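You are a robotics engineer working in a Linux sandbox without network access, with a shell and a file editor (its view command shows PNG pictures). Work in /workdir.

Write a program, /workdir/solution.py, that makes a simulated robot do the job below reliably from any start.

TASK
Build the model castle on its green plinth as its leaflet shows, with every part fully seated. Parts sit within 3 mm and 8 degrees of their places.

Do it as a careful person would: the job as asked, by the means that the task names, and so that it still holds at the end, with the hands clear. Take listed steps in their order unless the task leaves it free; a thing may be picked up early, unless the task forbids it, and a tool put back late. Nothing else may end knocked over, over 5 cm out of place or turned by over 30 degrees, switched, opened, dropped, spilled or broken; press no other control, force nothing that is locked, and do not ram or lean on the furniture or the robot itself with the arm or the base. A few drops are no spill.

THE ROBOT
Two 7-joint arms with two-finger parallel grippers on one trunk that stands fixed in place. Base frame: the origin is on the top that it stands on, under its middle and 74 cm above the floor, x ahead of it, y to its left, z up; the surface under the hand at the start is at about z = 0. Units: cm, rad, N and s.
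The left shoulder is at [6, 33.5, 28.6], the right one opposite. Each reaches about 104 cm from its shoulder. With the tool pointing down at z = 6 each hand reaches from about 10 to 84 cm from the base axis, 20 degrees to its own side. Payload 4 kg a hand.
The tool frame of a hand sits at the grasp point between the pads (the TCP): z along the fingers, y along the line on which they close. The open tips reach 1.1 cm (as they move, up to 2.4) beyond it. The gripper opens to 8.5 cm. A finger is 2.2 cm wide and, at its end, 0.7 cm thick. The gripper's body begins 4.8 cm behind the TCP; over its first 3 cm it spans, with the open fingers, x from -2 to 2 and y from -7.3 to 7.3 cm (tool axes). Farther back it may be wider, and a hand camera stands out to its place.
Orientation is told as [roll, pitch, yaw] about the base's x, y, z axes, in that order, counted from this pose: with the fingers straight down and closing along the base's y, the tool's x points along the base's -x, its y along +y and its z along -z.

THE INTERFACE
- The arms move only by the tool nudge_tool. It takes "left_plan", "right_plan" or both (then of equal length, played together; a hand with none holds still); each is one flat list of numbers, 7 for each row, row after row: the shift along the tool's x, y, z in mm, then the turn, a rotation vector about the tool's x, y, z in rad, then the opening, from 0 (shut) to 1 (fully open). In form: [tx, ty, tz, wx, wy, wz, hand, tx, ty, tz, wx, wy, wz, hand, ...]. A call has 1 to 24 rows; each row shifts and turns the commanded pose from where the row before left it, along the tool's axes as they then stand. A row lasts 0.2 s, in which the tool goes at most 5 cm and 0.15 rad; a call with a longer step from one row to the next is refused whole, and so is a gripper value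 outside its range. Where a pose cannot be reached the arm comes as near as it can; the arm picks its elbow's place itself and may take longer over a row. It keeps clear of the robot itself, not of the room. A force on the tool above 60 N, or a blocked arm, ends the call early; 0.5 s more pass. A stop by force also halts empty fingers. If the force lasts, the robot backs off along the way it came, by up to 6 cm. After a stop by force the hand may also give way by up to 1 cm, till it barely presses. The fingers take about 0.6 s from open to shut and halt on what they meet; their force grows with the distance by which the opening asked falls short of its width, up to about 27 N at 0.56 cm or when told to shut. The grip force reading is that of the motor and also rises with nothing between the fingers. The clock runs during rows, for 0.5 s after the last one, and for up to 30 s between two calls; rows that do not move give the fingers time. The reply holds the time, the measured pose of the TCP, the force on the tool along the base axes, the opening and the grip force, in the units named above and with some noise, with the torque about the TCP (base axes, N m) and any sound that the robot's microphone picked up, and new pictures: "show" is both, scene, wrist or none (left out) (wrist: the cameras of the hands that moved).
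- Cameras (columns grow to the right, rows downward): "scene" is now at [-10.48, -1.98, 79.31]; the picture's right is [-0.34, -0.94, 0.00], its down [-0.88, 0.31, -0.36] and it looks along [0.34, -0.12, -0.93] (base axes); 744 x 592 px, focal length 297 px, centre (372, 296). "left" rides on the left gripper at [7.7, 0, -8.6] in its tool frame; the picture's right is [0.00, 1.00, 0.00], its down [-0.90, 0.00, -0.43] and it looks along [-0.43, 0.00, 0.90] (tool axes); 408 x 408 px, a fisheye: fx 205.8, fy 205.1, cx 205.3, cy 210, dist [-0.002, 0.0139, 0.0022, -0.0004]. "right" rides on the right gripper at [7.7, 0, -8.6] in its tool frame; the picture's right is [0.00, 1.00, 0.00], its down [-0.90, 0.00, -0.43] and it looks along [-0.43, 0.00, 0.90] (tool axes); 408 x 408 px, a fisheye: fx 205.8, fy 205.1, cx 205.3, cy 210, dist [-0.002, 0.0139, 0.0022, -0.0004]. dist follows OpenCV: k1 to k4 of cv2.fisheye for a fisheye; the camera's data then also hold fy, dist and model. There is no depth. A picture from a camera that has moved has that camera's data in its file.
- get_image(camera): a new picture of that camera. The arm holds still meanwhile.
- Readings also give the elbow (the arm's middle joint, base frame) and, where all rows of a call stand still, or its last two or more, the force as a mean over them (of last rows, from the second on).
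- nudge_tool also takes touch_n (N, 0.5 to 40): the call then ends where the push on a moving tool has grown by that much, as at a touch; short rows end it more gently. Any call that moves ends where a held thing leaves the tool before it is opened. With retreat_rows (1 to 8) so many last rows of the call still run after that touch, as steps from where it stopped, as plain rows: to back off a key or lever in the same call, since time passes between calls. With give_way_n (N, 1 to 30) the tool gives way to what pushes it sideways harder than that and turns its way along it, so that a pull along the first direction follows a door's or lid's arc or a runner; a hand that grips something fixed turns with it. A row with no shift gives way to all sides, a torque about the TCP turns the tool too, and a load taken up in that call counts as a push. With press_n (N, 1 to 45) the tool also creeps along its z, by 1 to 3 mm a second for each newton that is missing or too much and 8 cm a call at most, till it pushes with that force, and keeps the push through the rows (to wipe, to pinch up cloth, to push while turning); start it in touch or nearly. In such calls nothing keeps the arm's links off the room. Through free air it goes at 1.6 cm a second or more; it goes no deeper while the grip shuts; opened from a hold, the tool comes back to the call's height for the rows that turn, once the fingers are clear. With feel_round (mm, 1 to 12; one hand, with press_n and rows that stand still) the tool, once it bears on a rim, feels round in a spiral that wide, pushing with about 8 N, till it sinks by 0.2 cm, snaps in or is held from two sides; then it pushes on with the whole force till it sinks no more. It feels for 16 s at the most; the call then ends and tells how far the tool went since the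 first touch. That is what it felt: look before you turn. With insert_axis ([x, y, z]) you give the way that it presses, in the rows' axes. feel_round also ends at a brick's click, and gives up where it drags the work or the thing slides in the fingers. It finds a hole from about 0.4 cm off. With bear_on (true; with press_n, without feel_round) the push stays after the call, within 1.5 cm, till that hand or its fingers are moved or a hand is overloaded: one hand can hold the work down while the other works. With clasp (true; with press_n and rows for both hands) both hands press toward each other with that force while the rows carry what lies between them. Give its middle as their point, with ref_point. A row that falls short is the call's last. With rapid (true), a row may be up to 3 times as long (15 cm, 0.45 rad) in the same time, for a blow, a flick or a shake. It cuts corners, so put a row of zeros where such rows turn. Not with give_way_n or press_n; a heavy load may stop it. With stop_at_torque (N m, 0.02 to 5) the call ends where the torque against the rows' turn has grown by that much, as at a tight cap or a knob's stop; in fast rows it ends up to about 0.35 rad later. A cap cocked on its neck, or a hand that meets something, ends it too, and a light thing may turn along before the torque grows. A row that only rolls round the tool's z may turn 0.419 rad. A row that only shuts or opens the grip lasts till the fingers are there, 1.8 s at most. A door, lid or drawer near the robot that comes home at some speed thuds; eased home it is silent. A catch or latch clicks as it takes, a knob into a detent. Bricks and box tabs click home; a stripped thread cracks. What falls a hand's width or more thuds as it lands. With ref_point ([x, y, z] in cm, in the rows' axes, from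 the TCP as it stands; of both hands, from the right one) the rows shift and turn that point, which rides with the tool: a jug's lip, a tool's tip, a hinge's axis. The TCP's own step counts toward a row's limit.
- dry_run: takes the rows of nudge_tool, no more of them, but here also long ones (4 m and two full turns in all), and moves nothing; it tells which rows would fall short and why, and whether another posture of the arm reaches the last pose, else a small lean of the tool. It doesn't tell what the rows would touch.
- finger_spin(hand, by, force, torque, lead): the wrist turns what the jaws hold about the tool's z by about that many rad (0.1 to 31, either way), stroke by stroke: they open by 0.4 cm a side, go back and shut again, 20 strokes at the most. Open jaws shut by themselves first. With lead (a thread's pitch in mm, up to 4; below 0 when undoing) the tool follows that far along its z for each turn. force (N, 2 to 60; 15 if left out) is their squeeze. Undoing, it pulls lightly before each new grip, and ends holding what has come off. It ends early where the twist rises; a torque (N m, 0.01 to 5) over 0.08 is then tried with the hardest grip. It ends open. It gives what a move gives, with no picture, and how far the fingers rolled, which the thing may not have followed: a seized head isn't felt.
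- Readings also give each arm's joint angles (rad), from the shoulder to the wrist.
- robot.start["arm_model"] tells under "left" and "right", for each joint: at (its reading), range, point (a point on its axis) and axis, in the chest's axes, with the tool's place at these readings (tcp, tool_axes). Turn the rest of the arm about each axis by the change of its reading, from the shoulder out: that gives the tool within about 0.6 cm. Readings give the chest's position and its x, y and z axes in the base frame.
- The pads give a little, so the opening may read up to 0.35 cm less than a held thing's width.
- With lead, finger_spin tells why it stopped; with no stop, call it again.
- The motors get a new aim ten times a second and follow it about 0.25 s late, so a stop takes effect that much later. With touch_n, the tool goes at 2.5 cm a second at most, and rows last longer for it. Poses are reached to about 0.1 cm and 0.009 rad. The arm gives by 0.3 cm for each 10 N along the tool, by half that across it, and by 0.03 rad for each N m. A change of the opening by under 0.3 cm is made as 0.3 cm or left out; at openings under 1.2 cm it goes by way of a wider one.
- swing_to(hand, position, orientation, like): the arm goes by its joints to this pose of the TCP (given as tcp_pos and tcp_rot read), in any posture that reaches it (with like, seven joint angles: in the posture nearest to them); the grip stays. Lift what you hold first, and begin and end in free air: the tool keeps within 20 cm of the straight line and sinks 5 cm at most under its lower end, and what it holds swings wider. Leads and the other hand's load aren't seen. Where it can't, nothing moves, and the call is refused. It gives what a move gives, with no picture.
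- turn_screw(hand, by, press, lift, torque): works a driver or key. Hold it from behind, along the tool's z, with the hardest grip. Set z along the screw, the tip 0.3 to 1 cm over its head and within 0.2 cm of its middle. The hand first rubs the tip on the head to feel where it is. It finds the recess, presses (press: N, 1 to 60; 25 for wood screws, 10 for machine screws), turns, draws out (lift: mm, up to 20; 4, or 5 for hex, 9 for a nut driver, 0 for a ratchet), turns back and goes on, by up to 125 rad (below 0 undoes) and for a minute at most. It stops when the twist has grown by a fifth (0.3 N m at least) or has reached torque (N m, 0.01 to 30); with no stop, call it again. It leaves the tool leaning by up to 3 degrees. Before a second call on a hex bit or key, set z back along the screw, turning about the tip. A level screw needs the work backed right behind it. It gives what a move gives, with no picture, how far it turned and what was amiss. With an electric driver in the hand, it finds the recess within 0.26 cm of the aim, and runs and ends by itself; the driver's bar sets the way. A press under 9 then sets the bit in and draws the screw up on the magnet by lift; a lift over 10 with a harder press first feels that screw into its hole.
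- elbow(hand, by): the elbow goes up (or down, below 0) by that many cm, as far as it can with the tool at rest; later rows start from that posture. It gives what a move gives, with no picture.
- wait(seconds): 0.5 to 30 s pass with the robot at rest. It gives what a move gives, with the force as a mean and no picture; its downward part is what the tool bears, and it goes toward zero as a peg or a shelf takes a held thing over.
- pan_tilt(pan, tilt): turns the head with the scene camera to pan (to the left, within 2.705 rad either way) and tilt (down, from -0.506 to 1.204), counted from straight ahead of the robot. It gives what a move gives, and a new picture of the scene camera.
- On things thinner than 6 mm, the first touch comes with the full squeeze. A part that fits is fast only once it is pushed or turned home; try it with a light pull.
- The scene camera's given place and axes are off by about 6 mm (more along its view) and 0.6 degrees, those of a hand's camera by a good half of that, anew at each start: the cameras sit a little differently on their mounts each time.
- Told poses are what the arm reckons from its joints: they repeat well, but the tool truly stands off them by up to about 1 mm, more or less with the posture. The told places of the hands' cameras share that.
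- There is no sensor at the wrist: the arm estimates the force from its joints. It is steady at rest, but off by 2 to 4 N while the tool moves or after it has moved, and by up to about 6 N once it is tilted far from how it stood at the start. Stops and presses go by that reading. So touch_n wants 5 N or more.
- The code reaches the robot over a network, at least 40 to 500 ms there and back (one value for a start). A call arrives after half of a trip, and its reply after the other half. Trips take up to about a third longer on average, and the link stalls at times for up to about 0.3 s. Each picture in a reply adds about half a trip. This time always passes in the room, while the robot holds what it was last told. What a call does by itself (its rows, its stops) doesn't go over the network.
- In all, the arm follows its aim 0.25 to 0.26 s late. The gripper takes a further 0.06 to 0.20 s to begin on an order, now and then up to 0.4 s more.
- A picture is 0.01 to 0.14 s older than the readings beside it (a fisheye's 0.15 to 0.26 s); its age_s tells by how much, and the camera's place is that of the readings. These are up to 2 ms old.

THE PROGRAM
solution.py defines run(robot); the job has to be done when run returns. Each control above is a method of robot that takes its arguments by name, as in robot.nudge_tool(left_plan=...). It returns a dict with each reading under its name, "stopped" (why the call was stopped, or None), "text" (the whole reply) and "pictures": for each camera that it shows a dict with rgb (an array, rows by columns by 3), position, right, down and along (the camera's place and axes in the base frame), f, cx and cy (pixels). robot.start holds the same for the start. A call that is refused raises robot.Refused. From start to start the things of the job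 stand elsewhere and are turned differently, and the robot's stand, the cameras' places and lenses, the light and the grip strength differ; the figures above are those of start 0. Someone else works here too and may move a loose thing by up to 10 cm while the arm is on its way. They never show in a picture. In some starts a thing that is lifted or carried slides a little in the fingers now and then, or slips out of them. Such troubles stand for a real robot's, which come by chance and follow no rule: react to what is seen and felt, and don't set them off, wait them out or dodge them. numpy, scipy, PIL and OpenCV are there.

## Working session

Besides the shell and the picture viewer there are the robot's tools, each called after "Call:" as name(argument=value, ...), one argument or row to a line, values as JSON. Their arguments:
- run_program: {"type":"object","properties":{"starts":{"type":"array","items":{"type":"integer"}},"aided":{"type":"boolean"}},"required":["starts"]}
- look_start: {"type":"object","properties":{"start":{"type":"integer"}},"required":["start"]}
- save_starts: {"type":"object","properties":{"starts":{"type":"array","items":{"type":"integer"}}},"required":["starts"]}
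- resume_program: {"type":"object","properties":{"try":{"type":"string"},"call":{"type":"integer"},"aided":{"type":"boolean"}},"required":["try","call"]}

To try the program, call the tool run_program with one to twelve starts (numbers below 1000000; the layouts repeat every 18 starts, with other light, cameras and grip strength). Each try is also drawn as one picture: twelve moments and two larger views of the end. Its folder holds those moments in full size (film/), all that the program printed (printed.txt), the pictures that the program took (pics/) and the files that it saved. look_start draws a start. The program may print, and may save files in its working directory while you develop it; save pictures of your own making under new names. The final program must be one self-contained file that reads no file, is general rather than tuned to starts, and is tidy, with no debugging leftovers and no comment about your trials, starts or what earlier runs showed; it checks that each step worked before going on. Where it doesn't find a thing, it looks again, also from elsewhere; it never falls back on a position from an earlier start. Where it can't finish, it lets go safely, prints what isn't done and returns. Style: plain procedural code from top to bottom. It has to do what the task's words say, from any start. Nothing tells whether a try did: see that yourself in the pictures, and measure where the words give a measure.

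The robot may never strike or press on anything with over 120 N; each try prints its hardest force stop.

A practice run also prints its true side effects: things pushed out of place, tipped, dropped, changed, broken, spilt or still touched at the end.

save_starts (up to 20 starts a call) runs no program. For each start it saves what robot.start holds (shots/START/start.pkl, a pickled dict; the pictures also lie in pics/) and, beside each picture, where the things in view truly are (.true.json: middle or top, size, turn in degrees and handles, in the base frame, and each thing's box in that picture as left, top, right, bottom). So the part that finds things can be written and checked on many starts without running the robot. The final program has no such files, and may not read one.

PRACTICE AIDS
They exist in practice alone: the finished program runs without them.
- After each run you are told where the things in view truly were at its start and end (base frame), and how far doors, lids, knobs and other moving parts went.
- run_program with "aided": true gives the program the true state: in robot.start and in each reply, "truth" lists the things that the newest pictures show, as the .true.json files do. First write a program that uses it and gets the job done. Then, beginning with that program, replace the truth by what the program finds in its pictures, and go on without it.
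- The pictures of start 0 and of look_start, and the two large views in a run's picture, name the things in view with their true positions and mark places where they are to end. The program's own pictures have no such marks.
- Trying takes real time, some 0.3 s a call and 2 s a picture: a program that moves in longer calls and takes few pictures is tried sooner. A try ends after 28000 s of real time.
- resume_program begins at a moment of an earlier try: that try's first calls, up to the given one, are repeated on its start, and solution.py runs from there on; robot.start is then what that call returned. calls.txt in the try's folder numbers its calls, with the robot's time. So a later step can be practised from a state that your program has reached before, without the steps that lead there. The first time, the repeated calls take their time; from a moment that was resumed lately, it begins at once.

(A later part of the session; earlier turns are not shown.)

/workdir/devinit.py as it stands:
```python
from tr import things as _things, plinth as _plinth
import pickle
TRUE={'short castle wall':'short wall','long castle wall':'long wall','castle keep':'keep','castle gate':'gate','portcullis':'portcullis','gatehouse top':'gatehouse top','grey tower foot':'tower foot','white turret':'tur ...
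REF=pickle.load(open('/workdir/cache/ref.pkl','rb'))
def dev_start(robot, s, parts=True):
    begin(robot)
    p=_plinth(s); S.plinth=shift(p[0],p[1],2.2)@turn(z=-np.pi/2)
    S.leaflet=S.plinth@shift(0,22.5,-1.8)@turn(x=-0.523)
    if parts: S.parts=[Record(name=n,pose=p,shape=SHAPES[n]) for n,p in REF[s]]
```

```bash
cd /workdir && cat src/30_finding.py; cat devrun.py
```

```text
# ---------------------------------------------------------------- finding the parts

CELL = 0.3
GOOD_RATING, LEAST_RATING = 0.58, 0.38
LEVELS = np.arange(0, 10.6, 0.45)
# Colours against that of the wooden board (warmth, greenness, lightness): their means and spreads.
COLOURS = {
    "grey": ((-0.46, -0.07, -0.05), (0.10, 0.022, 0.25)),
    "white": ((-0.35, -0.05, 0.25), (0.10, 0.02, 0.25)),
    "black": ((-0.23, -0.06, -0.95), (0.15, 0.03, 0.25)),
    "blue": ((-0.95, -0.11, -0.35), (0.25, 0.05, 0.4)),
    "red": ((0.25, -0.2, -0.3), (0.25, 0.05, 0.4)),
    "wood": ((0.02, 0.0, -0.15), (0.12, 0.025, 0.4)),
    "mat": ((-0.35, 0.03, -0.55), (0.12, 0.025, 0.4)),
    "green": ((-0.6, 0.4, -0.4), (0.25, 0.15, 0.4)),
}
PART_COLOURS = list(COLOURS)[:5]
# How much a part of each colour may look like each of them, in glare or shade.
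LOOKS = np.array([(1, 0.6, 0.7, 0, 0), (0.6, 1, 0.5, 0, 0), (0.3, 0, 1, 0, 0), (0, 0, 0, 1, 0), (0, 0, 0, 0, 1.5)])


def tints(rgb):
    red, green, blue = np.moveaxis(np.log(np.asarray(rgb, np.float32) + 6), -1, 0)
    return np.stack([red - blue, green - (red + blue) / 2, (red + green + blue) / 3], -1)


def measure_wood(views):
    """Takes the board's colour in each camera as the reference for all colours."""
    spots = (np.random.default_rng(0).random((600, 2)) - 0.5) * BOARD_SIZE + BOARD_MIDDLE
    spots = spots[(abs(spots) > PLINTH.bounds[:2, 1] + 2).any(1)]
    spots = apply(S.plinth, np.c_[spots, np.full(len(spots), BOARD_TOP - PLINTH_TOP)])
    for camera in {view.camera for view in views}:
        seen = [sample(v.smooth, project(v, spots))[unblocked(v, spots)] for v in views if v.camera == camera]
        S.wood[camera] = np.median(tints(np.vstack(seen)), 0)


def likeness(view, rgb):
    """How much each colour sample is like each of the parts' colours, from 0 to 1."""
    means, spreads = np.array(list(COLOURS.values()), np.float32).transpose(1, 0, 2)
    off = (tints(rgb)[..., None, :] - S.wood[view.camera] - means) / spreads
    odds = (1 + (off ** 2).sum(-1) / 6) ** -4
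    return odds[..., :len(PART_COLOURS)] / (odds.sum(-1, keepdims=True) + 0.003)


def top_view(view, corner, size):
    """A view drawn on the table's plane: where it has edges (as doubled directions) and part colours."""
    xs, ys = (corner[k] + CELL * np.arange(size[k]) for k in (0, 1))
    spots = np.stack(np.meshgrid(xs, ys, 0.0), -1)[:, :, 0]
    image = sample(view.smooth, project(view, spots))
    dx, dy = (cv2.Sobel(image, -1, *d, scale=1 / 8) / (norm(image)[..., None] + 90) for d in ((1, 0), (0, 1)))
    edges = np.stack([(dy * dy - dx * dx).sum(-1), -2 * (dx * dy).sum(-1)], -1)
    edges /= norm(edges)[..., None] + 0.02 ** 2
    clear = cv2.resize(np.float32(unblocked(view, spots[1::3, 1::3].reshape(-1, 3)).reshape(spots[1::3, 1::3].shape[:2])),
                       tuple(size)) > 0.99
    weight = np.float32(clear * (25 / np.maximum(norm(spots - camera_pose(view)[:3, 3]), 20)) ** 2)[..., None]
    return np.dstack([edges, likeness(view, image), np.ones_like(weight)]) * weight


def evidence(views, corner, size):
    """The mean of the top views at each of the heights: levels x rows x columns x channels."""
    total = np.zeros((len(LEVELS), size[1], size[0], 3 + len(PART_COLOURS)), np.float32)
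    for view in views:
        eye = camera_pose(view)[:3, 3]
        plan = top_view(view, corner - 20 * CELL, size + 40)
        for level, z in zip(total, LEVELS):
            scale = eye[2] / max(eye[2] - z, 1)
            warp = np.c_[np.eye(2) * scale, (corner - eye[:2]) * (scale - 1) / CELL + 20]
            level += cv2.warpAffine(plan, warp, tuple(size), flags=cv2.INTER_LINEAR | cv2.WARP_INVERSE_MAP)
    return total[..., :-1] / (total[..., -1:] + 0.2)


def resting(shape, rest, yaw):
    """The pose of a shape that rests at height 0 with its middle over the origin."""
    pose = turn(z=yaw) @ rest @ shift(*-shape.middle)
    return shift(z=-apply(pose, shape.skin)[:, 2].min()) @ pose


def faces_up(shape, pose):
    """Points just under the faces of a shape that are seen from above, one for each cell of the table."""
    points = (np.argwhere(shape.voxels) - 0.5) * VOXEL + shape.bounds[:, 0]
    points = points[np.argsort(-apply(pose, points)[:, 2])]
    points = points[np.unique(np.round(apply(pose, points)[:, :2] / CELL) @ (1, 1000), return_index=True)[1]]
    deeper = points - 0.7 * pose[2, :3]
    return np.where(inside(shape.solids, deeper)[:, None], deeper, points)


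def templates(shape):
    """For each way to rest and each yaw: the pose, and where the evidence should show the shape."""
    for rest in shape.rests:
        pose = resting(shape, rest, 0)
        eyes = apply(inv(pose), [(11, 11, 30), (-11, 11, 30), (11, -11, 30), (-11, -11, 30)])
        points, along, _ = (np.vstack(a) for a in zip(*[outline(shape, eye) for eye in eyes]))
        level = abs(along @ pose[2, :3]) < 0.5
        points, along = points[level], along[level]
        tops = shape.skin if shape.colour == "red" else faces_up(shape, pose)  # the flag shows next to nothing from above
        pick = np.random.default_rng(0)
        some, few = pick.permutation(len(points))[:70], pick.permutation(len(tops))[:25]
        around = apply(pose, pick.choice(tops, 2000)) + pick.normal(size=(2000, 3)) * (1, 1, 0)
        gap = cKDTree(apply(pose, shape.skin)[:, :2]).query(around[:, :2])[0]
        around = around[(gap > 0.5) & (gap < 1.2)][:30]
        span = 2 * np.pi / (shape.turns if abs(rest[2, 2]) > 0.99 else 1)
        count = 1 if span < 0.3 else int(span * norm(apply(pose, shape.skin)[:, :2]).max() / 0.5) + 1
        for yaw in np.arange(count) * span / count:
            turned_pose = turn(z=yaw) @ pose
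            way = along[some] @ turned_pose[:3, :3].T
            yield Record(pose=turned_pose, rest=rest, edges=apply(turned_pose, points[some]),
                         angles=np.arctan2(way[:, 1], way[:, 0]), tops=apply(turned_pose, tops[few]), around=apply(turn(z=yaw), around),
                         length=len(points) / 4 * 0.3, area=len(tops) * CELL ** 2)


def open_ground(spots):
    """Which spots on the table are free of the robot and the leaflet."""
    u, v, _ = apply(inv(S.leaflet), spots * (1, 1, 0)).T
    near_robot = cKDTree(S.robot_points[S.robot_points[:, 2] < 4, :2]).query(spots[:, :2])[0] < 1
    return ~near_robot & ((abs(u) > LEAFLET.bounds[0, 1]) | (v < 0))


def footings(spots):
    """How a part may stand at the spots: flat, or leaning off an edge of the board.

    Gives the lean and the spots that it may hold for, at the height of the part's underside.
    """
    yield np.eye(4), spots + UP * ground(spots)[:, None]
    local = apply(inv(S.plinth), spots)[:, :2] - BOARD_MIDDLE
    for out in np.array([(1, 0), (-1, 0), (0, 1), (0, -1)]):
        beyond = local @ out - abs(out @ BOARD_SIZE) / 2
        astride = (beyond > -0.3) & (beyond < 2.7) & (abs(local) < BOARD_SIZE / 2 + 2.7).all(1)
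        yield turn(*0.28 * np.cross(UP, S.plinth[:3, :2] @ out)), spots[astride] + UP * 0.6


def evidence_table(views, corner, size):
    """A function that looks up the evidence in a stretch of the table, and the spots there that show colour.

    Channels 0 to 11 are edges by direction; the parts' colours follow.
    """
    volume = evidence(views, corner, np.int32(np.array(size) / CELL))
    mixes = [(np.cos(a), np.sin(a), *0 * LOOKS[0]) for a in np.arange(12) * np.pi / 6] + [(0, 0, *row) for row in LOOKS]
    table = np.array([np.pad(np.int8(np.rint(volume @ np.float32(mix) * 80)), ((8, 8), (40, 40), (40, 40))) for mix in mixes])
    strides = np.array(table.strides[::-1]) // table.itemsize
    pitch, origin = np.array([CELL, CELL, LEVELS[1]]), np.array([*corner - 40 * CELL, -8 * LEVELS[1]])

    def lookup(points, channel, spots):
        steps = np.int32(np.round(points / pitch)) @ strides[:3] + channel * strides[3]
        cells = np.int32(np.round((spots - origin) / pitch)) @ strides[:3]
        return table.ravel().take(steps[:, None] + cells, mode="clip").sum(0, np.int16) / (80 * len(steps))

    rows, columns = np.nonzero(ndimage.maximum_filter(volume[:17, ..., 2:].sum(-1).max(0), 5) > 0.4)
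    spots = np.c_[corner + np.c_[columns, rows] * CELL, np.zeros(len(rows))]
    return lookup, spots[open_ground(spots)]


def candidates(name, lookup, spots, count):
    """Rough poses for a part: where the evidence fits its templates best."""
    shape, peaks = SHAPES[name], []
    colour = 12 + PART_COLOURS.index(shape.colour)
    for lean, places in footings(spots):
        for template in shape.templates:
            tops = lookup(apply(lean, template.tops), colour, places)
            likely = tops > min(0.3, 0.7 * tops.max(initial=0))
            where = places[likely]
            contrast = tops[likely] - lookup(apply(lean, template.around), colour, where)
            edges = lookup(apply(lean, template.edges), np.int32(np.round(template.angles / np.pi * 12)) % 12, where)
            scores = edges * template.length ** 0.25 + 1.2 * contrast * template.area ** 0.1
            peaks += [(scores[k], where[k], lean, template) for k in np.argsort(-scores)[:25]]
    kept = []
    for score, spot, lean, template in sorted(peaks, key=lambda peak: -peak[0]):
        near = [c for c in kept if norm(c.spot - spot) < 3.5]
        pose = shift(*spot) @ lean @ template.pose
        if len(near) < 4 and not any(c.pose[:3, 2] @ pose[:3, 2] > (0.97 if pose[2, 2] > 0.9 else 0.4) for c in near):
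            kept.append(Record(name=name, shape=shape, spot=spot, pose=pose))
            if len(kept) == count:
                break
    return kept


def nearest_views(views, point, count):
    """The views that show a point best."""
    clear = [v for v in views if unblocked(v, point + np.array([2 * UP, -2 * UP])).all()]
    return sorted(clear, key=lambda view: norm(camera_pose(view)[:3, 3] - point))[:count]


def centre(part):
    return apply(part.pose, part.shape.middle)


def hovering(shape, pose):
    """How far a shape is above the table or the board; below 0 in it."""
    points = apply(pose, shape.skin)
    return (points[:, 2] - ground(points)).min()


def settled(shape, pose):
    """The pose near this one in which a shape rests on the table, the board or both."""
    for _ in range(2):
        points = apply(pose, shape.skin)
        pivot, gaps = np.array([*apply(pose, shape.middle)[:2], points[:, 2].max()]), points[:, 2] - ground(points)
        x, y = (points - pivot)[gaps < gaps.min() + 1.2, :2].T
        lift, *lean = linprog([1, 0, 0], -np.c_[np.ones(len(x)), y, -x], gaps[gaps < gaps.min() + 1.2],
                              bounds=[(None, None), (-0.25, 0.25), (-0.25, 0.25)]).x
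        pose = shift(*pivot + lift * UP) @ turn(*lean) @ shift(*-pivot) @ pose
    return pose


def distance(shape, pose, other):
    """How far apart two poses of a shape are, at the most."""
    points = shape.skin[::10]
    return norm(apply(pose, points) - apply(other, points)).max()


def oddness(shape, pose, others):
    """How much speaks against a pose: resting neither on the ground nor on another thing, or not being upright."""
    gap = hovering(shape, pose)
    if gap < 0 and ground(apply(pose, shape.middle)) == PLINTH_TOP:
        gap = min(gap + POCKET_DEPTH, 0)
    if gap > 0.25 and others:
        points = np.vstack([apply(at, other.skin) for other, at in others])
        gap = min(gap, cKDTree(points).query(apply(pose, shape.skin), distance_upper_bound=gap)[0].min())
    return 0.3 * max(abs(gap) - 0.25, 0) + 0.03 * (pose[2, 2] < 0.7)


def best_fit(part, starts, views, others=()):
    """Fits a part from several poses, as they are and as they would settle, and keeps the best."""
    shape = part.shape
    at_rest = [settled(shape, start) for start in starts]
    starts = at_rest + [a for a, b in zip(starts, at_rest) if norm(a[:3, 2] - b[:3, 2]) > 0.08 or abs(a - b)[2, 3] > 0.45]
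    fits = [fit_pose(shape, start, views, (0.4, 0.4, 0.15, 0.06, 0.06, 0.2), (5, 4, 3, 2), others) for start in starts]
    best = max(fits, key=lambda fit: fit.support + 0.3 * coloured(shape, fit.pose, views, others) - oddness(shape, fit.pose, others))
    part.pose, part.support = best.pose, best.support


def coloured(shape, pose, views, others=()):
    """The share of a shape's picture in the views that has its colour."""
    points = apply(pose, shape.middle + (shape.skin[::5] - shape.middle) * 0.9)
    shares = [likeness(view, sample(view.smooth, project(view, points)))[unblocked(view, points, others)] for view in views]
    return (np.vstack([np.zeros((1, len(LOOKS))), *shares]) @ LOOKS[PART_COLOURS.index(shape.colour)]).mean()


def by_pennant(part, pose, views):
    """A flag's pose, turned on its pole to where the views show most red; the pennant is too thin for edges."""
    if part.name != "flag":
        return pose
    pennant = part.shape.skin[part.shape.skin[:, 0] > 0.9] * (1, 0, 1)
    poses = [pose @ turn(z=angle) for angle in np.arange(-0.4, 0.41, 0.01)]
    points = np.array([apply(pose, pennant) for pose in poses])
    red = sum(likeness(view, sample(view.smooth, project(view, points)))[..., PART_COLOURS.index("red")] for view in views)
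    return poses[ndimage.gaussian_filter1d(red.mean(1), 2).argmax()]


def by_lattice(pose, views):
    """A portcullis's pose, turned over if the views show its bars at the end where its plain band should be."""
    x, z = np.meshgrid(np.arange(-15, 15) * 0.13, np.arange(0.1, 1.2, 0.15))

    def bars(pose):
        rows = [sample(view.smooth, project(view, apply(pose, np.dstack([x, 0 * x, z])))).sum(-1) for view in views]
        return abs((np.array(rows) * np.exp(2j * np.pi * x / 0.65)).sum(-1)).sum()

    return max(pose, pose @ shift(z=7.3) @ turn(y=np.pi), key=bars)


def rate(part, views, others=()):
    """Rates a fitted part by its edges, its colour and its footing."""
    part.rating = part.support + 0.3 * coloured(part.shape, part.pose, views, others) - oddness(part.shape, part.pose, others)


def examine(part, views):
    views = nearest_views(views, centre(part), 7)
    best_fit(part, [part.pose], views)
    rate(part, views)
    return part


def covers(part, points, margin):
    """Which points lie over or under a part, or within a margin of that."""
    return cKDTree(apply(part.pose, part.shape.skin)[:, :2]).query(points[:, :2])[0] < margin


def choose(pool, wanted):
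    """The best rated candidates that don't overlap, as many of each name as are wanted at most."""
    rows = [[c.name == name for c in pool] for name in wanted]
    limits = list(wanted.values())
    for k, a in enumerate(pool):
        for b in pool[:k]:
            if norm(centre(a) - centre(b)) < 15 and max(covers(p, apply(q.pose, q.shape.skin[::7]), 0.25).mean()
                                                        for p, q in ((a, b), (b, a))) > 0.25:
                rows.append([c is a or c is b for c in pool])
                limits.append(1)
    gains = [(c.rating - 0.3) * len(c.shape.skin) ** 0.2 for c in pool]
    best = milp(-np.array(gains), constraints=LinearConstraint(np.array(rows, float), ub=limits),
                integrality=1, bounds=(0, 1)).x
    return [c for c, chosen in zip(pool, best) if chosen > 0.5]


def polish(part, views, others=()):
    """Tries the part turned over, and a little shifted and turned, and keeps what the views support best."""
    views, middle = nearest_views(views, centre(part), 7), centre(part)
    about = shift(*part.shape.middle)
    starts = [part.pose @ about @ flip @ inv(about) for flip in (UPRIGHT, ON_HEAD, turn(y=np.pi))]
    if part.shape.turns == 1:
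        starts = [start @ turn(z=k * np.pi / 4) for start in starts[:2] for k in range(8)]
    best_fit(part, starts, views, others)
    if part.support < 0.42:
        nudges = np.vstack([np.zeros(3), np.random.default_rng(0).normal(size=(8, 3)) * (0.3, 0.3, 0.1)])
        best_fit(part, [shift(*middle + (x, y, 0)) @ turn(z=yaw) @ shift(*-middle) @ part.pose for x, y, yaw in nudges],
                 views, others)
    if views and part.name == "portcullis" and part.pose[2, 2] < 0.9:
        pose = by_lattice(part.pose, views)
        best_fit(part, [pose @ shift(z=z) for z in (0, 0.7, -0.7)], views, others)
    if views:
        part.pose = by_pennant(part, part.pose, views)
    rate(part, views, others)


def find_parts(wanted, views, corner, size, known=()):
    """The parts in a stretch of the table, apart from the known ones; wanted tells how many of each name."""
    lookup, spots = evidence_table(views, corner, size)
    for part in known:
        spots = spots[~covers(part, spots, 0.8)]
    pool, chosen = [], []
    for _ in range(2):
        for name, count in wanted.items():
            free = spots
            for part in chosen:
                if part.rating > GOOD_RATING:
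                    free = free[~covers(part, free, 1.0)]
            if sum(part.name == name and part.rating > GOOD_RATING for part in chosen) < count:
                pool += [examine(c, views) for c in candidates(name, lookup, free, 4 + 3 * count)]
        pool = [c for c in pool if c.rating > 0.3]
        chosen = choose(pool, wanted) if pool else []
    for part in chosen:
        polish(part, views)
    return chosen
"""dev harness: from devrun import run"""
import sys,os,time,pickle,traceback; sys.path.insert(0,'/workdir')
os.environ.setdefault('OMP_NUM_THREADS','1'); os.environ.setdefault('OPENBLAS_NUM_THREADS','1')
import build as _build, dev
import numpy as np
OPT=dict(cached=True,steps=None,overlay=True)
_f=None; _t0=time.time(); _n=[0]
def _fmt(a):
    if isinstance(a,(float,np.floating)): return '%.2f'%a
    if isinstance(a,np.ndarray) and a.ndim==1: return '['+' '.join(('%.2f' if abs(a).max()>0.06 else '%.3f')%x for x in a)+']'
    if isinstance(a,(list,tuple)): return '('+' '.join(_fmt(x) for x in a)+')'
    return str(a)
def dbg(*a,show=None):
    global _f
    if _f is None: _f=open('dbg.txt','w')
    tag=''
    if show is not None and OPT['overlay']:
        os.makedirs('ov',exist_ok=True); _n[0]+=1; v,things=show; tag=' <ov%d>'%_n[0]
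        pickle.dump(({k:x for k,x in vars(v).items() if k!='smooth'},[(next((n for n,q in SHAPES.items() if q is sh),'plinth'),p) for sh,p in things],dict(S.mount),S.plinth,dict(S.wood),
            [(p.name,p.pose) for p in S.parts],S.robot.truth,{h:(tool(h),opening(h)) for h in HANDS}),open('ov/%d.pkl'%_n[0],'wb'))
    _f.write('%4d %4.0f | '%(S.robot.n,time.time()-_t0)+' '.join(_fmt(x) for x in a)[:400]+tag+'\n'); _f.flush()
_build.load(globals())
exec(open('/workdir/devinit.py').read())
def truth_of(part,pose):
    c=apply(pose,part.shape.middle)
    T=[t for t in S.robot.truth if TRUE.get(t['name'])==part.name]
    return min(T,key=lambda t:norm(t['centre']-c)) if T else None
def truth_error(part,pose=None,step=None):
    pose=seat_of(step) if step is not None else part.pose if pose is None else pose
    t=truth_of(part,pose)
    if t is None: return 'T?'
    e=apply(pose,part.shape.middle)-t['centre']
    yaw=np.degrees(np.arctan2(pose[1,0],pose[0,0])); tilt=np.degrees(np.arccos(np.clip(pose[2,2],-1,1)))
    return 'T%s yaw%+.0f tilt %.0f/%s'%('['+' '.join('%.2f'%x for x in e)+']',wrap(yaw-t['yaw'],360/min(part.shape.turns,4)) if part.shape.turns<5 else 0,tilt,t['tilt'])
_real_run,_survey,_find_parts=run,survey,find_parts
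def _load(s):
    V,st=pickle.load(open('/workdir/cache/survey%d.pkl'%(s%18),'rb'))
    for k in ('plinth','mount','wood','leaflet'): setattr(S,k,st[k])
    for v in V: v.smooth=cv2.GaussianBlur(np.float32(v.rgb),(0,0),.6)
    S.leaflet=find_leaflet(V)
    return V
def survey():
    s=START
    if OPT['cached'] and 36<=s<54 and os.path.exists('/workdir/cache/survey%d.pkl'%(s%18)):
        V=_load(s); park('left'); park('right'); return V
    V=_survey()
    if 36<=s<54:
        W=[Record(**{k:x for k,x in vars(v).items() if k!='smooth'}) for v in V]
        pickle.dump((W,{k:getattr(S,k) for k in ('plinth','mount','wood','leaflet')}),open('/workdir/cache/survey%d.pkl'%(s%18),'wb'))
    return V
def run(robot):
    global START
    START=int(os.getcwd().split('start')[-1])
    try: _real_run(dev.Log(robot))
    except Exception:
        dbg('CRASH',traceback.format_exc()[-380:]); print(traceback.format_exc()[-250:]); dump_state('crash.pkl')
    print('built',len(S.built),'calls',S.robot.n,'real',round(time.time()-_t0))
def dump_state(name):
    def strip(p): return {k:x for k,x in vars(p).items() if k not in('shape','views')}
    idx=lambda q: next((i for i,p in enumerate(S.parts) if p is q),None)
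    st={k:x for k,x in vars(S).items() if k not in('robot','parts','holders','held','built','reading')}
    pickle.dump((st,{k:x for k,x in S.reading.items() if k!='pictures'},[strip(p) for p in S.parts],[(next(n for n,q in HOLDERS.items() if q is h.shape),h.pose) for h in S.holders],
        {h:idx(p) for h,p in S.held.items()},{k:idx(p) for k,p in S.built.items()}),open(name,'wb'))
def load_state(name):
    st,S.reading,parts,holders,held,built=pickle.load(open(name,'rb')); vars(S).update(st)
    S.parts=[Record(shape=SHAPES[p['name']],views=[],**p) for p in parts]; S.holders=[Record(shape=HOLDERS[n],pose=p) for n,p in holders]
    S.held={h:None if i is None else S.parts[i] for h,i in held.items()}; S.built={k:S.parts[i] for k,i in built.items()}
def _trouble_init(self,*a):
    Exception.__init__(self,*a)
    if isinstance(getattr(S,'robot',None),dev.Log): dbg('TROUBLE',*a); TROUBLES.append(a[0]); dump_state('state%d.pkl'%S.robot.n)
Trouble.__init__=_trouble_init
def prepare():
    c='/workdir/cache/grips.pkl'; import hashlib,inspect as I
    key=hashlib.md5((open('/workdir/src/10_shapes.py').read()+open('/workdir/src/60_planning.py').read().split('def symmetries')[0]+open('/workdir/src/40_arm.py').read().split('def tip_reach')[1].split('def box_points')[0]).encode()).hexdigest()
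    try: k,G=pickle.load(open(c,'rb')); assert k==key
    except Exception:
        G={n:_grips(sh) for n,sh in SHAPES.items()}; pickle.dump((key,G),open(c+str(os.getpid()),'wb')); os.replace(c+str(os.getpid()),c)
    for n,sh in SHAPES.items(): sh.grips=G[n]
_grips=grips
def grips(shape):
    if not hasattr(shape,'grips'): prepare()
    return shape.grips
# ---- scenarios (scen.json): a subset of steps, then trials with an injected slide or drop
import json
PEND=[None]
_build_all,_steps_left,_close_on,_travel=build,steps_left,close_on,travel
SUBSET=[None]
def steps_left(): return [s for s in _steps_left() if SUBSET[0] is None or s in SUBSET[0]]
def close_on(hand,part,grip):
    t=PEND[0]
    if not(t and 'slide' in t and STEPS[t['step']][0]==part.name): return _close_on(hand,part,grip)
    PEND[0]=None; x,z,a=t['slide']; sl=shift(x=x,z=z)@turn(y=a)
    _close_on(hand,part,Record(**{**vars(grip),'pose':grip.pose@inv(sl)}))
    part.in_hand=part.as_taken=inv(sl)@part.as_taken; part.grip=grip; dbg('INJECT slide',x,z,a)
def travel(hand,goal,then=(),margin=1.5):
    t=PEND[0]; part=S.held[hand]
    if not(t and 'drop' in t and part and STEPS[t['step']][0]==part.name): return _travel(hand,goal,then,margin)
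    PEND[0]=None
    if 'via' in t: _travel(hand,shift(*on_table(*t['via'],0)[:2]-S.command[hand][:2,3],max(0,goal[2,3]-S.command[hand][2,3]))@S.command[hand])
    path=find_route(hand,goal,then,margin,tidy=False); k=max(1,int(len(path)*t['drop']))
    if k>1: play(hand,path[:k-1])
    dbg('INJECT drop',tool(hand)[:3,3]-S.plinth[:3,3])
    w=opening(hand); S.held[hand]=None; play(hand,path[k-1:k+1],w+.6); S.held[hand]=part
    set_fingers(hand,0); order('wait',seconds=1)
def verdict(step):
    if step not in S.built: return 'NOT BUILT'
    S.robot.get_image(camera='scene'); return truth_error(S.built[step],None,step)
def build():
    sc=json.load(open('/workdir/scen.json')).get(str(START)) if os.path.exists('/workdir/scen.json') else None
    if not sc: return _build_all()
    bad=set(); global work_on
    def limited(step,real=work_on):
        if len(TROUBLES)>=4 and len(set(TROUBLES[-4:]))==1: raise GiveUp
        real(step)
    work_on=limited
    for t in sc['trials']:
        if STEPS[t['step']][1] in bad: bad.add(t['step']); continue
        if t['step'] in S.built: unbuild(t['step'])
        SUBSET[0]=[s for s in sc['steps'] if s<=t['step'] and s not in bad]; n=S.robot.n; PEND[0]=t; TROUBLES.clear()
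        try: _build_all()
        except GiveUp: pass
        dbg('TRIAL',t,S.robot.n-n,verdict(t['step']))
        if t['step'] not in S.built:
            bad.add(t['step']); clear_away()
class GiveUp(Exception): pass
TROUBLES=[]
_check_castle=check_castle
def check_castle(hand,steps):
    if SUBSET[0] is not None and sys._getframe(1).f_code.co_name=='work_on' and SUBSET[0][-1]!=14: return
    _check_castle(hand,steps)
```

```bash
cd /workdir && cat src/10_shapes.py src/20_edges.py
```

```text
# ---------------------------------------------------------------- shapes
# A shape is made of solids that are added or cut away in turn. Its origin is the middle of its
# underside. A solid is a square or round column, given by its levels: (z, length, width).

VOXEL = 0.1


def column(*levels, at=(0, 0), round=False, cut=False, pose=np.eye(4)):
    return Record(levels=np.array(levels, float), pose=shift(*at) @ pose, round=round, cut=cut)


def block(length, width, bottom, top, **options):
    return column((bottom, length, width), (top, length, width), **options)


def drum(*levels, **options):
    return column(*[(z, diameter, diameter) for z, diameter in levels], round=True, **options)


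def merlons(places, length, width, bottom, rows=(0,), height=0.6):
    return [block(length, width, bottom, bottom + height, at=(x, y)) for x in places for y in rows]


def inside(solids, points):
    result = np.zeros(points.shape[:-1], bool)
    for solid in solids:
        x, y, z = np.moveaxis(apply(inv(solid.pose), points), -1, 0)
        heights, lengths, widths = solid.levels.T
        u, v = 2 * x / np.interp(z, heights, lengths), 2 * y / np.interp(z, heights, widths)
        within = np.hypot(u, v) if solid.round else np.maximum(abs(u), abs(v))
        result[(within < 1) & (z > heights[0]) & (z < heights[-1])] = not solid.cut
    return result


def sharp_edges(solids, step):
    """Points along the real edges of a shape, with each edge's direction and its way out."""
    ends = []
    for solid in solids:
        if solid.round:
            angles = np.linspace(0, 2 * np.pi, max(8, int(np.pi * solid.levels[:, 1].max() / step)) + 1)
            outline = np.c_[np.cos(angles), np.sin(angles)] / (1 + np.cos(angles[1] / 2)) * 2
        else:
            outline = np.array([(1, 1), (-1, 1), (-1, -1), (1, -1), (1, 1)])
        rings = [apply(solid.pose, np.c_[outline * size / 2, np.full(len(outline), z)]) for z, *size in solid.levels]
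        ends += [pair for ring in rings for pair in zip(ring, ring[1:])]
        if not solid.round:
            ends += [pair for low, high in zip(rings, rings[1:]) for pair in zip(low[1:], high[1:])]
    points, along = [], []
    for a, b in ends:
        if norm(b - a) > 0.12:
            count = max(1, round(norm(b - a) / step))
            points += [a + (b - a) * (k + 0.5) / count for k in range(count)]
            along += [unit(b - a)] * count
    points, along = np.array(points), np.array(along)
    across = unit(np.cross(along, [0.31, 0.52, 0.8]))
    angles = np.linspace(0, 2 * np.pi, 24, endpoint=False)[:, None, None]
    probes = np.cos(angles) * across + np.sin(angles) * np.cross(along, across)
    filled = inside(solids, points + 0.08 * probes)
    share, out = filled.mean(0), -unit((probes * filled[..., None]).sum(0))
    real = (share > 0.05) & (share < 0.95) & (abs(share - 0.5) > 0.07)
    real[[pair[1] for pair in cKDTree(points).query_pairs(0.03)]] = False
    return points[real], along[real], out[real]


def round_sides(solids, step):
    """Heights on the round solids that stand on the shape's axis, with radius and its slope."""
    sides = []
    for solid in solids:
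        if solid.round and not solid.cut and np.allclose(solid.pose, np.eye(4)):
            for (z0, d0, _), (z1, d1, _) in zip(solid.levels, solid.levels[1:]):
                count = round((z1 - z0) / step)
                sides += [(z0 + (z1 - z0) * s, (d0 + (d1 - d0) * s) / 2, (d1 - d0) / (z1 - z0) / 2)
                          for s in (np.arange(count) + 0.5) / max(count, 1)]
    return np.array(sides).reshape(-1, 3)


def make_shape(solids, step=0.3, colour=None, **facts):
    corners = np.vstack([apply(s.pose, [(length / 2 * x, width / 2 * y, z) for x in (-1, 1) for y in (-1, 1)])
                         for s in solids if not s.cut for z, length, width in s.levels])
    bounds = np.c_[corners.min(0), corners.max(0)]
    cells = np.stack(np.meshgrid(*[np.arange(a - VOXEL / 2, b + VOXEL, VOXEL) for a, b in bounds], indexing="ij"), -1)
    voxels = inside(solids, cells.astype(np.float32))
    surface = cells[voxels & ~ndimage.binary_erosion(voxels)]
    skin = surface[np.unique(np.round(surface / 0.4), axis=0, return_index=True)[1]]
    edges = sharp_edges(solids, step)
    return Record(solids=solids, bounds=bounds, middle=bounds.mean(1), voxels=voxels, edges=edges,
                  sides=round_sides(solids, step), skin=np.vstack([skin, edges[0]]), colour=colour, **facts)


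def wall(length, count):
    merlon = length / (2 * count - 1)
    return [block(length - 0.3, 1.2, 0, 0.6), block(length, 1.2, 0.6, 4.0),
            *merlons(np.linspace(merlon - length, length - merlon, count) / 2, merlon, 1.2, 4.0)]


def boss(bottom, **options):
    return drum((bottom, 3.1), (bottom + 0.65, 3.1), (bottom + 0.8, 2.8), **options)


ROUND = 24  # the turns that stand for a round part's symmetry
BOARD_MIDDLE, BOARD_SIZE, BOARD_TOP = np.array([0.0, 3.0]), np.array([76.0, 31.0]), 0.9
TABLE_SIZE = np.array([122.0, 84.0])
SHELF_FRONT, SHELF_UNDERSIDE = 20.5, 65.5  # a wall shelf hangs over the table behind the plinth
PLINTH_TOP, POCKET_DEPTH = 2.2, 0.6

PLINTH = make_shape([
    block(23, 15, -1.3, 0),
    block(16.88, 1.28, -0.6, 0, at=(0, 5.1), cut=True), block(4.08, 4.08, -0.6, 0, at=(0, 1.2), cut=True),
    block(11.08, 1.68, -0.6, 0, at=(0, -3.6), cut=True),
    *[block(1.28, 4.88, -0.6, 0, at=(x, 1.6), cut=True) for x in (-8, 8)],
    *[boss(0, at=(x, -3.6)) for x in (-8, 8)]], step=0.4)

LEAFLET = make_shape([block(42, 0.1, 0, 30.2)], step=1.0)
LEAFLET_LEAN, LEAFLET_FOOT = 0.523, 0.42

# The ways in which a part can rest, as turns from upright.
UPRIGHT, ON_FACE, ON_END, ON_HEAD = np.eye(4), turn(x=np.pi / 2), turn(y=np.pi / 2), turn(x=np.pi)
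X, Y, Z = range(3)

# turns: how many times a part looks the same in a full turn; pinches: axes and widths to hold it by.
SHAPES = {
    "short wall": make_shape(
        wall(5.1, 4), colour="grey", turns=2,
        rests=(UPRIGHT, ON_FACE, ON_END, ON_HEAD), pinches=((Y, 1.2), (X, 5.1), (Z, 4.6))),
    "long wall": make_shape(
        wall(17.1, 10), colour="grey", turns=2, rests=(UPRIGHT, ON_FACE, ON_HEAD), pinches=((Y, 1.2), (Z, 4.6))),
    "keep": make_shape(
        [block(4, 4, 0, 7.4), column((7.4, 3, 3), (8.05, 3, 3), (8.2, 2.7, 2.7)),
         *[block(0.4, 0.1, 4.65, 6.15, cut=True, pose=turn(z=k * np.pi / 2) @ shift(y=1.95)) for k in range(4)]],
        colour="grey", turns=4, rests=(UPRIGHT, ON_FACE, ON_HEAD), pinches=((Y, 4.0),)),
    "gate": make_shape(
        [block(11, 1.6, 0, 6), *merlons((-5.17, -3.9, 3.9, 5.17), 0.66, 1.6, 6),
         block(3.3, 1.6, 0, 2.55, cut=True), block(4.3, 0.5, 0, 6, cut=True),
         drum((-0.8, 3.3), (0.8, 3.3), cut=True, pose=shift(z=2.55) @ turn(x=np.pi / 2))],
        colour="grey", turns=2, rests=(UPRIGHT, ON_FACE), pinches=((Y, 1.6), (Z, 6.6))),
    "portcullis": make_shape(
        [block(4.2, 0.4, 0, 7.3), *[block(0.35, 0.4, 0, 0.5, at=(x, 0), cut=True) for x in np.arange(-2.5, 3) * 0.65]],
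        colour="black", turns=2, rests=(UPRIGHT, ON_FACE), pinches=((Y, 0.4), (X, 4.2))),
    "gatehouse top": make_shape(
        [block(6.2, 2.6, 0, 2.5), *merlons(np.linspace(-2.77, 2.77, 5), 0.66, 0.5, 2.5, rows=(-1.05, 1.05)),
         block(6.2, 1.7, 0, 0.8, cut=True), block(4.3, 0.5, 0.8, 2.2, cut=True)],
        colour="white", turns=2, rests=(UPRIGHT, ON_FACE, ON_END, ON_HEAD), pinches=((X, 6.2), (Y, 2.6), (Z, 3.1))),
    "tower foot": make_shape(
        [drum((0, 4.4), (3.6, 4.4)), boss(3.6), drum((0, 3.16), (3, 3.16), cut=True)],
        colour="grey", turns=ROUND, rests=(UPRIGHT, ON_FACE, ON_HEAD), pinches=((Y, 4.4),)),
    "turret": make_shape(
        [drum((0, 4.4), (2.8, 4.4), (3.2, 5), (3.6, 5)), boss(3.6), drum((0, 3.16), (3, 3.16), cut=True)],
        colour="white", turns=ROUND, rests=(UPRIGHT, ON_FACE, ON_HEAD), pinches=((Y, 5.0), (Y, 4.4))),
    "roof": make_shape(
        [drum((0, 4.8), (1, 4.8), (4.2, 0.1)), drum((0, 3.16), (0.9, 3.16), cut=True)],
        colour="blue", turns=ROUND, rests=(UPRIGHT, turn(x=2.2)), pinches=((Y, 4.8),)),
    "battlement": make_shape(
        [block(4.6, 4.6, 0, 1.3), *merlons((-1.97, -0.66, 0.66, 1.97), 0.66, 0.66, 1.3, rows=(-1.97, 1.97)),
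         *merlons((-1.97, 1.97), 0.66, 0.66, 1.3, rows=(-0.66, 0.66)), drum((1.3, 1.2), (2.7, 1.2)),
         drum((1.2, 0.6), (2.7, 0.6), cut=True), block(3.1, 3.1, 0, 0.8, cut=True)],
        colour="white", turns=4, rests=(UPRIGHT, ON_FACE, turn(x=2.75)), pinches=((Y, 4.6),)),
    "flag": make_shape(
        [drum((0, 0.5), (5.3, 0.5)),
         column((0.2, 1.4, 0.1), (2.15, 0.05, 0.1), pose=shift(z=4.3) @ turn(y=np.pi / 2))],
        step=0.2, colour="red", turns=1, rests=(UPRIGHT, ON_FACE), pinches=((Y, 0.5), (X, 0.5))),
}

# Parts that can't stand alone begin in holders.
HOLDERS = {"portcullis": make_shape([block(3.2, 1.6, 0, 1.3)]), "flag": make_shape([block(2.2, 2.2, 0, 1.5)])}

# The leaflet's steps in their order: the part, the earlier step that it goes on (None for the plinth),
# where its underside sits on that, and how far it slides into or over it.
STEPS = [
    ("short wall", None, shift(-8, 1.6, -0.6) @ turn(z=np.pi / 2), 0.6),
    ("short wall", None, shift(8, 1.6, -0.6) @ turn(z=np.pi / 2), 0.6),
    ("long wall", None, shift(0, 5.1, -0.6), 0.6),
    ("keep", None, shift(0, 1.2, -0.6), 0.6),
    ("gate", None, shift(0, -3.6, -0.6), 0.6),
    ("portcullis", 4, shift(), 6.0),
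    ("gatehouse top", 4, shift(z=5.2), 2.1),
    ("tower foot", None, shift(-8, -3.6, 0), 0.8),
    ("tower foot", None, shift(8, -3.6, 0), 0.8),
    ("turret", 7, shift(z=3.6), 0.8),
    ("turret", 8, shift(z=3.6), 0.8),
    ("roof", 9, shift(z=3.6), 0.8),
    ("roof", 10, shift(z=3.6), 0.8),
    ("battlement", 3, shift(z=7.4), 0.8),
    ("flag", 13, shift(z=1.2), 1.5),
]
# ---------------------------------------------------------------- fitting shapes to pictures

def make_view(picture, camera):
    """A picture with its camera's told pose."""
    told = frame(picture["right"], picture["down"], picture["along"], picture["position"])
    told[:3, :3] = Rotation.from_matrix(told[:3, :3]).as_matrix()
    return Record(rgb=np.asarray(picture["rgb"]), told=told, camera=camera, dist=picture.get("dist"),
                  focal=np.array([picture["f"], picture.get("fy", picture["f"])]),
                  centre=np.array([picture["cx"], picture["cy"]]), blockers=[],
                  smooth=cv2.GaussianBlur(np.asarray(picture["rgb"], np.float32), (0, 0), 0.6))


def camera_pose(view):
    return view.told @ S.mount[view.camera]


def project(view, points):
    local = apply(inv(camera_pose(view)), points)
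    if view.dist is None:
        return local[..., :2] / np.maximum(local[..., 2:], 1e-3) * view.focal + view.centre
    off = np.hypot(local[..., 0], local[..., 1]) + 1e-9
    angle = np.arctan2(off, local[..., 2])
    bent = angle * np.polyval([*view.dist[::-1], 1], np.minimum(angle, 1.6) ** 2)
    return local[..., :2] * (bent / off)[..., None] * view.focal + view.centre


def sample(image, pixels):
    """The image's values at pixels, which may lie between its own."""
    flat = pixels.reshape(-1, 2).astype(np.float32)
    rows = np.resize(flat, (len(flat) // 1024 + 1, 1024, 2))
    values = cv2.remap(image, rows, None, cv2.INTER_LINEAR, borderMode=cv2.BORDER_REPLICATE)
    return values.reshape(-1, *image.shape[2:])[:len(flat)].reshape(pixels.shape[:-1] + image.shape[2:])


def in_picture(view, pixels, margin=4):
    size = np.array(view.rgb.shape[1::-1])
    within = ((pixels > margin) & (pixels < size - margin)).all(-1)
    return within if view.dist is None else within & (norm(pixels - view.centre) < 226 - margin)


def crossing(box, points, eye):
    """Where the lines from points to the eye enter and leave a box, as shares of their length."""
    way = eye - points
    reach = (box.T[:, None] - points) / np.where(abs(way) < 1e-9, 1e-9, way)
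    return np.maximum(reach.min(0).max(-1), 0), np.minimum(reach.max(0).min(-1), 1)


def behind(shape, points, eye):
    """Which points (in the shape's frame) the shape hides from the eye."""
    enter, leave = crossing(shape.bounds, points, eye)
    hidden = enter < leave
    if hidden.any():
        start, way = points[hidden], eye - points[hidden]
        count = int(((leave - enter)[hidden] * norm(way)).max() / 0.15) + 2
        shares = np.linspace(enter[hidden], leave[hidden], count)[..., None]
        cells = ((start + way * shares - shape.bounds[:, 0]) / VOXEL + 1).astype(int)
        cells = np.clip(cells, 0, np.array(shape.voxels.shape) - 1)
        hidden[hidden] = shape.voxels[cells[..., 0], cells[..., 1], cells[..., 2]].any(0)
    return hidden


def outline(shape, eye):
    """The edges and round sides that an eye (in the shape's frame) sees: points and directions."""
    points, along, out = shape.edges
    if len(shape.sides):
        z, radius, slope = np.tile(shape.sides, (2, 1)).T
        cosine = (radius + slope * (eye[2] - z)) / (np.hypot(*eye[:2]) + 1e-9)
        angle = np.arctan2(eye[1], eye[0]) + np.arccos(np.clip(cosine, -1, 1)) * np.repeat([1, -1], len(z) // 2)
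        radial = np.c_[np.cos(angle), np.sin(angle), 0 * angle]
        rim = abs(cosine) < 1
        points = np.vstack([points, (radial * radius[:, None] + UP * z[:, None])[rim]])
        along = np.vstack([along, unit(radial * slope[:, None] + UP)[rim]])
        out = np.vstack([out, unit(radial - UP * slope[:, None])[rim]])
    seen = ~behind(shape, points + 0.11 * out, eye)
    return points[seen], along[seen], out[seen]


def unblocked(view, points, others=()):
    """Which points the view shows, in spite of the hands and of other things (shape, pose)."""
    eye = camera_pose(view)[:3, 3]
    clear = in_picture(view, project(view, points))
    for boxes, pose in view.blockers:
        local, local_eye = apply(inv(pose), points), apply(inv(pose), eye)
        for box in boxes:
            enter, leave = crossing(box, local, local_eye)
            clear &= enter >= leave
    for shape, pose in others:
        clear[clear] = ~behind(shape, apply(inv(pose), points[clear]), apply(inv(pose), eye))
    return clear


def seen_edges(view, shape, pose, others=()):
    points, along, out = outline(shape, apply(inv(pose), camera_pose(view)[:3, 3]))
    clear = unblocked(view, apply(pose, points + 0.11 * out), others)
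    return points[clear], along[clear], out[clear]


def redness(rgb):
    return np.minimum(rgb @ np.float32([1, -2, 1]), rgb @ np.float32([2, -2, 0])).clip(0)


def match_edges(view, pose, edges, reach, red=False):
    """Looks across each edge for the picture's nearest strong edge, up to reach pixels away.

    For a red thing, only an edge counts that is red on its inner side.
    Gives the points, how each moves across its edge in the picture when it moves in space
    (pixels per cm), the offset of what was found (pixels) and the weight of that find.
    """
    points = apply(pose, edges[0])
    pixels = project(view, points)
    rates = np.stack([project(view, points + axis) - pixels for axis in np.eye(3) * 0.01], 1) * 100
    along = np.einsum("ni,nij->nj", edges[1] @ pose[:3, :3].T, rates)
    length, along = norm(along), unit(along)
    across = along[:, ::-1] * (1, -1)
    offsets = np.arange(-reach - 1, reach + 1.1, 0.5)
    spots = pixels[:, None] + across[:, None] * offsets[:, None]
    profile = sum(sample(view.smooth, spots + along[:, None] * k) for k in (-1, 0, 1)) / 3
    rates = np.einsum("nij,nj->ni", rates, across)
    slope = norm(profile[:, 2:] - profile[:, :-2])
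    if red:
        level, outward = np.maximum(redness(profile), 6), np.sign((edges[2] @ pose[:3, :3].T * rates).sum(1))
        slope = 3 * np.maximum((level[:, :-2] - level[:, 2:]) * outward[:, None], 0)
    slope = slope / (norm(profile[:, 1:-1]) + 90)
    left, middle, right = slope[:, :-2], slope[:, 1:-1], slope[:, 2:]
    places = offsets[2:-2] + 0.25 * (right - left) / np.maximum(2 * middle - left - right, 1e-6)
    merit = ((middle > left) & (middle >= right)) * middle / (middle + 0.03) / (1 + (offsets[2:-2] / reach * 1.5) ** 2)
    best = np.arange(len(points)), merit.argmax(1)
    weight = (merit[best] > 0) * middle[best] ** 2 / (middle[best] ** 2 + 0.02 ** 2) * np.minimum(length / 8, 1)
    return points, rates, np.where(weight > 0, places[best], 0), weight


def twist_rows(points, rates, origin):
    return np.hstack([rates, np.cross(points - origin, rates)])


def robust(offsets, scale):
    return 1 / (1 + (offsets / scale) ** 2) ** 2


def solve(rows, offsets, weights, spread, pull, scale):
    """A robust least-squares step; spread and pull are the prior's widths and where its middle lies."""
    step = np.zeros(rows.shape[1])
    for k in range(4):
        weighted = rows.T * weights * robust(offsets - rows @ step, scale * (1 if k else 2))
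        stiffness = weighted @ rows + np.diag(np.asarray(spread) ** -2.0)
        step = np.linalg.solve(stiffness, weighted @ offsets + pull * np.asarray(spread) ** -2.0)
    return step, stiffness


def fit_pose(shape, pose, views, spread, reaches, others=(), prior=None, axes=np.eye(3)):
    """Fits a shape's pose to the edges in views.

    spread is how far it may shift and turn from the prior along the axes (columns). The result's
    support is the share of its edges that the pictures confirm.
    """
    prior = pose if prior is None else prior
    both = np.kron(np.eye(2), axes)
    support, stiffness, edges = 0.0, np.eye(6), None
    for k, reach in enumerate(reaches):
        if k % 2 == 0:
            edges = [seen_edges(view, shape, pose, others) for view in views]
        found = [match_edges(view, pose, e, reach, shape.colour == "red") for view, e in zip(views, edges) if len(e[0])]
        if not found:
            break
        points, rates, offsets, weights = (np.concatenate(a) for a in zip(*found))
        middle = apply(pose, shape.middle)
        rows = twist_rows(points, rates, middle) @ both
        pull = np.r_[apply(prior, shape.middle) - middle, rotvec(prior @ inv(pose))] @ both
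        step, stiffness = solve(rows, offsets, weights, spread, pull, max(reach / 3, 0.7))
        support = (weights * robust(offsets - rows @ step, 1.2)).sum() / (len(weights) + 10)
        step = both @ step
        pose = shift(*middle + step[:3]) @ turn(*step[3:]) @ shift(*-middle) @ pose
    return Record(pose=pose, support=support, error=np.sqrt(np.diag(np.linalg.inv(stiffness))))


def calibrate(views, reaches=(9, 9, 5, 5, 3, 2, 2)):
    """Finds the plinth's exact pose and how each camera really sits on its mount."""
    cameras = list(S.mount)
    spread = np.r_[3, 3, 0.03, 0.001, 0.001, 0.1, np.tile([0.3, 0.3, 0.5, 0.008, 0.008, 0.008], len(cameras)),
                   np.tile([0.04] * 3 + [0.001] * 3, len(views))]
    for reach in reaches:
        rows, offsets, weights = [], [], []
        for k, view in enumerate(views):
            points, along, out = seen_edges(view, PLINTH, S.plinth)
            top = abs(points[:, 2]) < 0.01
            if top.sum() < 30:
                continue
            points, rates, offset, weight = match_edges(view, S.plinth, (points[top], along[top]), reach)
            camera = camera_pose(view)
            by_camera = -twist_rows(apply(inv(camera), points), rates @ camera[:3, :3], 0)
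            row = np.zeros((len(points), 1 + len(cameras) + len(views), 6))
            row[:, 0] = twist_rows(points, rates, S.plinth[:3, 3])
            row[:, 1 + cameras.index(view.camera)] = row[:, 1 + len(cameras) + k] = by_camera
            rows.append(row.reshape(len(points), -1)), offsets.append(offset), weights.append(weight)
        pull = np.zeros((1 + len(cameras) + len(views), 6))
        pull[0, 2:5] = PLINTH_TOP - S.plinth[2, 3], *swing(S.plinth[:3, 2], UP)[:2]
        pull[1:1 + len(cameras)] = [-np.r_[S.mount[c][:3, 3], rotvec(S.mount[c])] for c in cameras]
        rows, offsets, weights = np.vstack(rows), np.concatenate(offsets), np.concatenate(weights)
        step = solve(rows, offsets, weights, spread, pull.ravel(), max(reach / 3, 0.7))[0]
        support = np.average(robust(offsets - rows @ step, 1.2), weights=weights)
        step = step.reshape(-1, 6)
        S.plinth = shift(*step[0, :3]) @ turned(S.plinth, step[0, 3:])
        for camera, change in zip(cameras, step[1:]):
            S.mount[camera] = S.mount[camera] @ shift(*change[:3]) @ turn(*change[3:])
    return support
```

```bash
cd /workdir && grep -n "TRIAL\|INJECT" runs/023_start48/dbg.txt | head -8; awk '/STEP 2 /{f=1} f{print} /TRIAL .*step.: 2,/{exit}' runs/023_start48/dbg.txt | cut -c1-220 | head -60
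```

```text
12:  22  145 | INJECT drop [-1.77 -2.36 8.43]
34:  73  291 | TRIAL {'step': 0, 'drop': 0.7} 68 T[0.06 0.02 0.00] yaw-0 tilt 0/0
44:  91  344 | INJECT drop [3.62 13.75 18.11]
79: 160  500 | TRIAL {'step': 1, 'drop': 0.86} 86 T[0.02 0.09 -0.01] yaw-0 tilt 0/0
89: 176  535 | INJECT drop [8.84 -7.69 9.58]
111: 225  653 | TRIAL {'step': 2, 'drop': 0.5} 64 T[0.01 -3.66 -0.42] yaw-0 tilt 0/3
124: 243  703 | INJECT drop [-0.58 -7.25 13.22]
178: 347  934 | TRIAL {'step': 3, 'drop': 0.78} 121 T[-0.01 0.10 -0.01] yaw-0 tilt 0/0
 160  500 | STEP 2 long wall
 165  512 | elbow right [0.28 0.63 0.61 1.84 -0.78 1.31 -2.36]
 168  516 | recheck long wall 0.74 0.75 0.58 [-0.01 0.06 -0.05] T[0.00 0.03 0.04] yaw-0 tilt 0/0
 168  516 | recheck portcullis 0.57 0.71 0.51 [-0.046 -0.038 -0.018] T[0.01 0.11 -0.09] yaw+0 tilt 0/0
 168  517 | inspected long wall 3 0.74 0.57 [-0.008 0.031 -0.043] T[-0.01 0.06 -0.00] yaw-0 tilt 0/0
 168  517 | pick right place 1.20 0.22 0.60 0.00 0.00
 171  521 | before grip 0.63 0.66 [-0.001 0.045 0.001] T[-0.01 0.10 0.00] yaw-0 tilt 0/0 <ov13>
 174  526 | closed 0.09 False 1.20 1.20 (0.40 -0.70 0.40)
 175  529 | action place
 176  535 | INJECT drop [8.84 -7.69 9.58]
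 178  540 | TROUBLE the long wall has slipped out of the right hand
 183  548 | elbow right [0.85 0.76 -0.55 1.29 0.34 1.66 -1.35]
 189  562 | plinth 0.53 [-0.042 -0.033 -0.030] -0.12
 189  562 | seat 1 4 0.42 0.43 0.02 0.07 0.44 0 T[-0.03 0.05 -0.04] yaw-0 tilt 0/0 <ov14>
 189  563 | seat 0 4 0.40 0.40 0.05 0.07 0.26 0 T[-0.01 0.05 -0.03] yaw-0 tilt 0/0 <ov15>
 200  588 | on seat 0.27 0.24
 200  588 | search 1 ((long wall 0.56 [32.21 -9.67 4.63] T[-3.49 1.23 0.43] yaw-0 tilt 7/7))
 206  602 | recheck long wall 0.56 0.59 0.48 [0.016 0.008 -0.012] T[-3.49 1.23 0.43] yaw-0 tilt 7/7
 206  602 | recheck portcullis 0.57 0.57 0.37 [0.00 0.09 -0.05] T[0.01 0.11 -0.09] yaw+0 tilt 0/0
 206  603 | inspected long wall 3 0.57 0.46 [0.005 0.007 0.000] T[-3.48 1.24 0.44] yaw-0 tilt 7/7
 206  603 | pick right place 1.20 0.22 0.60 0.00 0.12
 209  608 | before grip 0.53 0.43 [0.010 0.008 0.000] T[-3.47 1.25 0.44] yaw-1 tilt 7/7 <ov16>
 212  614 | closed 0.04 False 1.20 1.20 (2.00 -0.80 1.10)
 213  618 | action place
 215  628 | hold long wall 0.62 0.62 0.04 [0.034 0.033 0.003] T[0.01 -3.62 -0.02] yaw+0 tilt 0/0 <ov17>
 215  628 | plinth 0.67 [0.018 0.014 0.003] -0.13
 218  637 | hold long wall 0.56 0.56 0.06 [0.050 0.051 -0.001] T[0.01 -3.55 -0.01] yaw-0 tilt 0/0 <ov18>
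 218  637 | plinth 0.67 [0.016 -0.021 0.010] -0.79
 220  642 | touch 0 [-0.02 0.03 0.53] (1.60 -1.10 0.20) True T[0.01 -3.66 -0.52] yaw-0 tilt 0/1
 221  646 | pressed 0.24 (-0.10 -2.90 8.40) T[0.01 -3.66 -0.42] yaw-0 tilt 0/3
 224  652 | seat 2 1 0.43 0.52 0.26 0.68 0.45 0 T[0.01 -3.66 -0.42] yaw-0 tilt 0/3 <ov19>
 225  653 | TRIAL {'step': 2, 'drop': 0.5} 64 T[0.01 -3.66 -0.42] yaw-0 tilt 0/3
```

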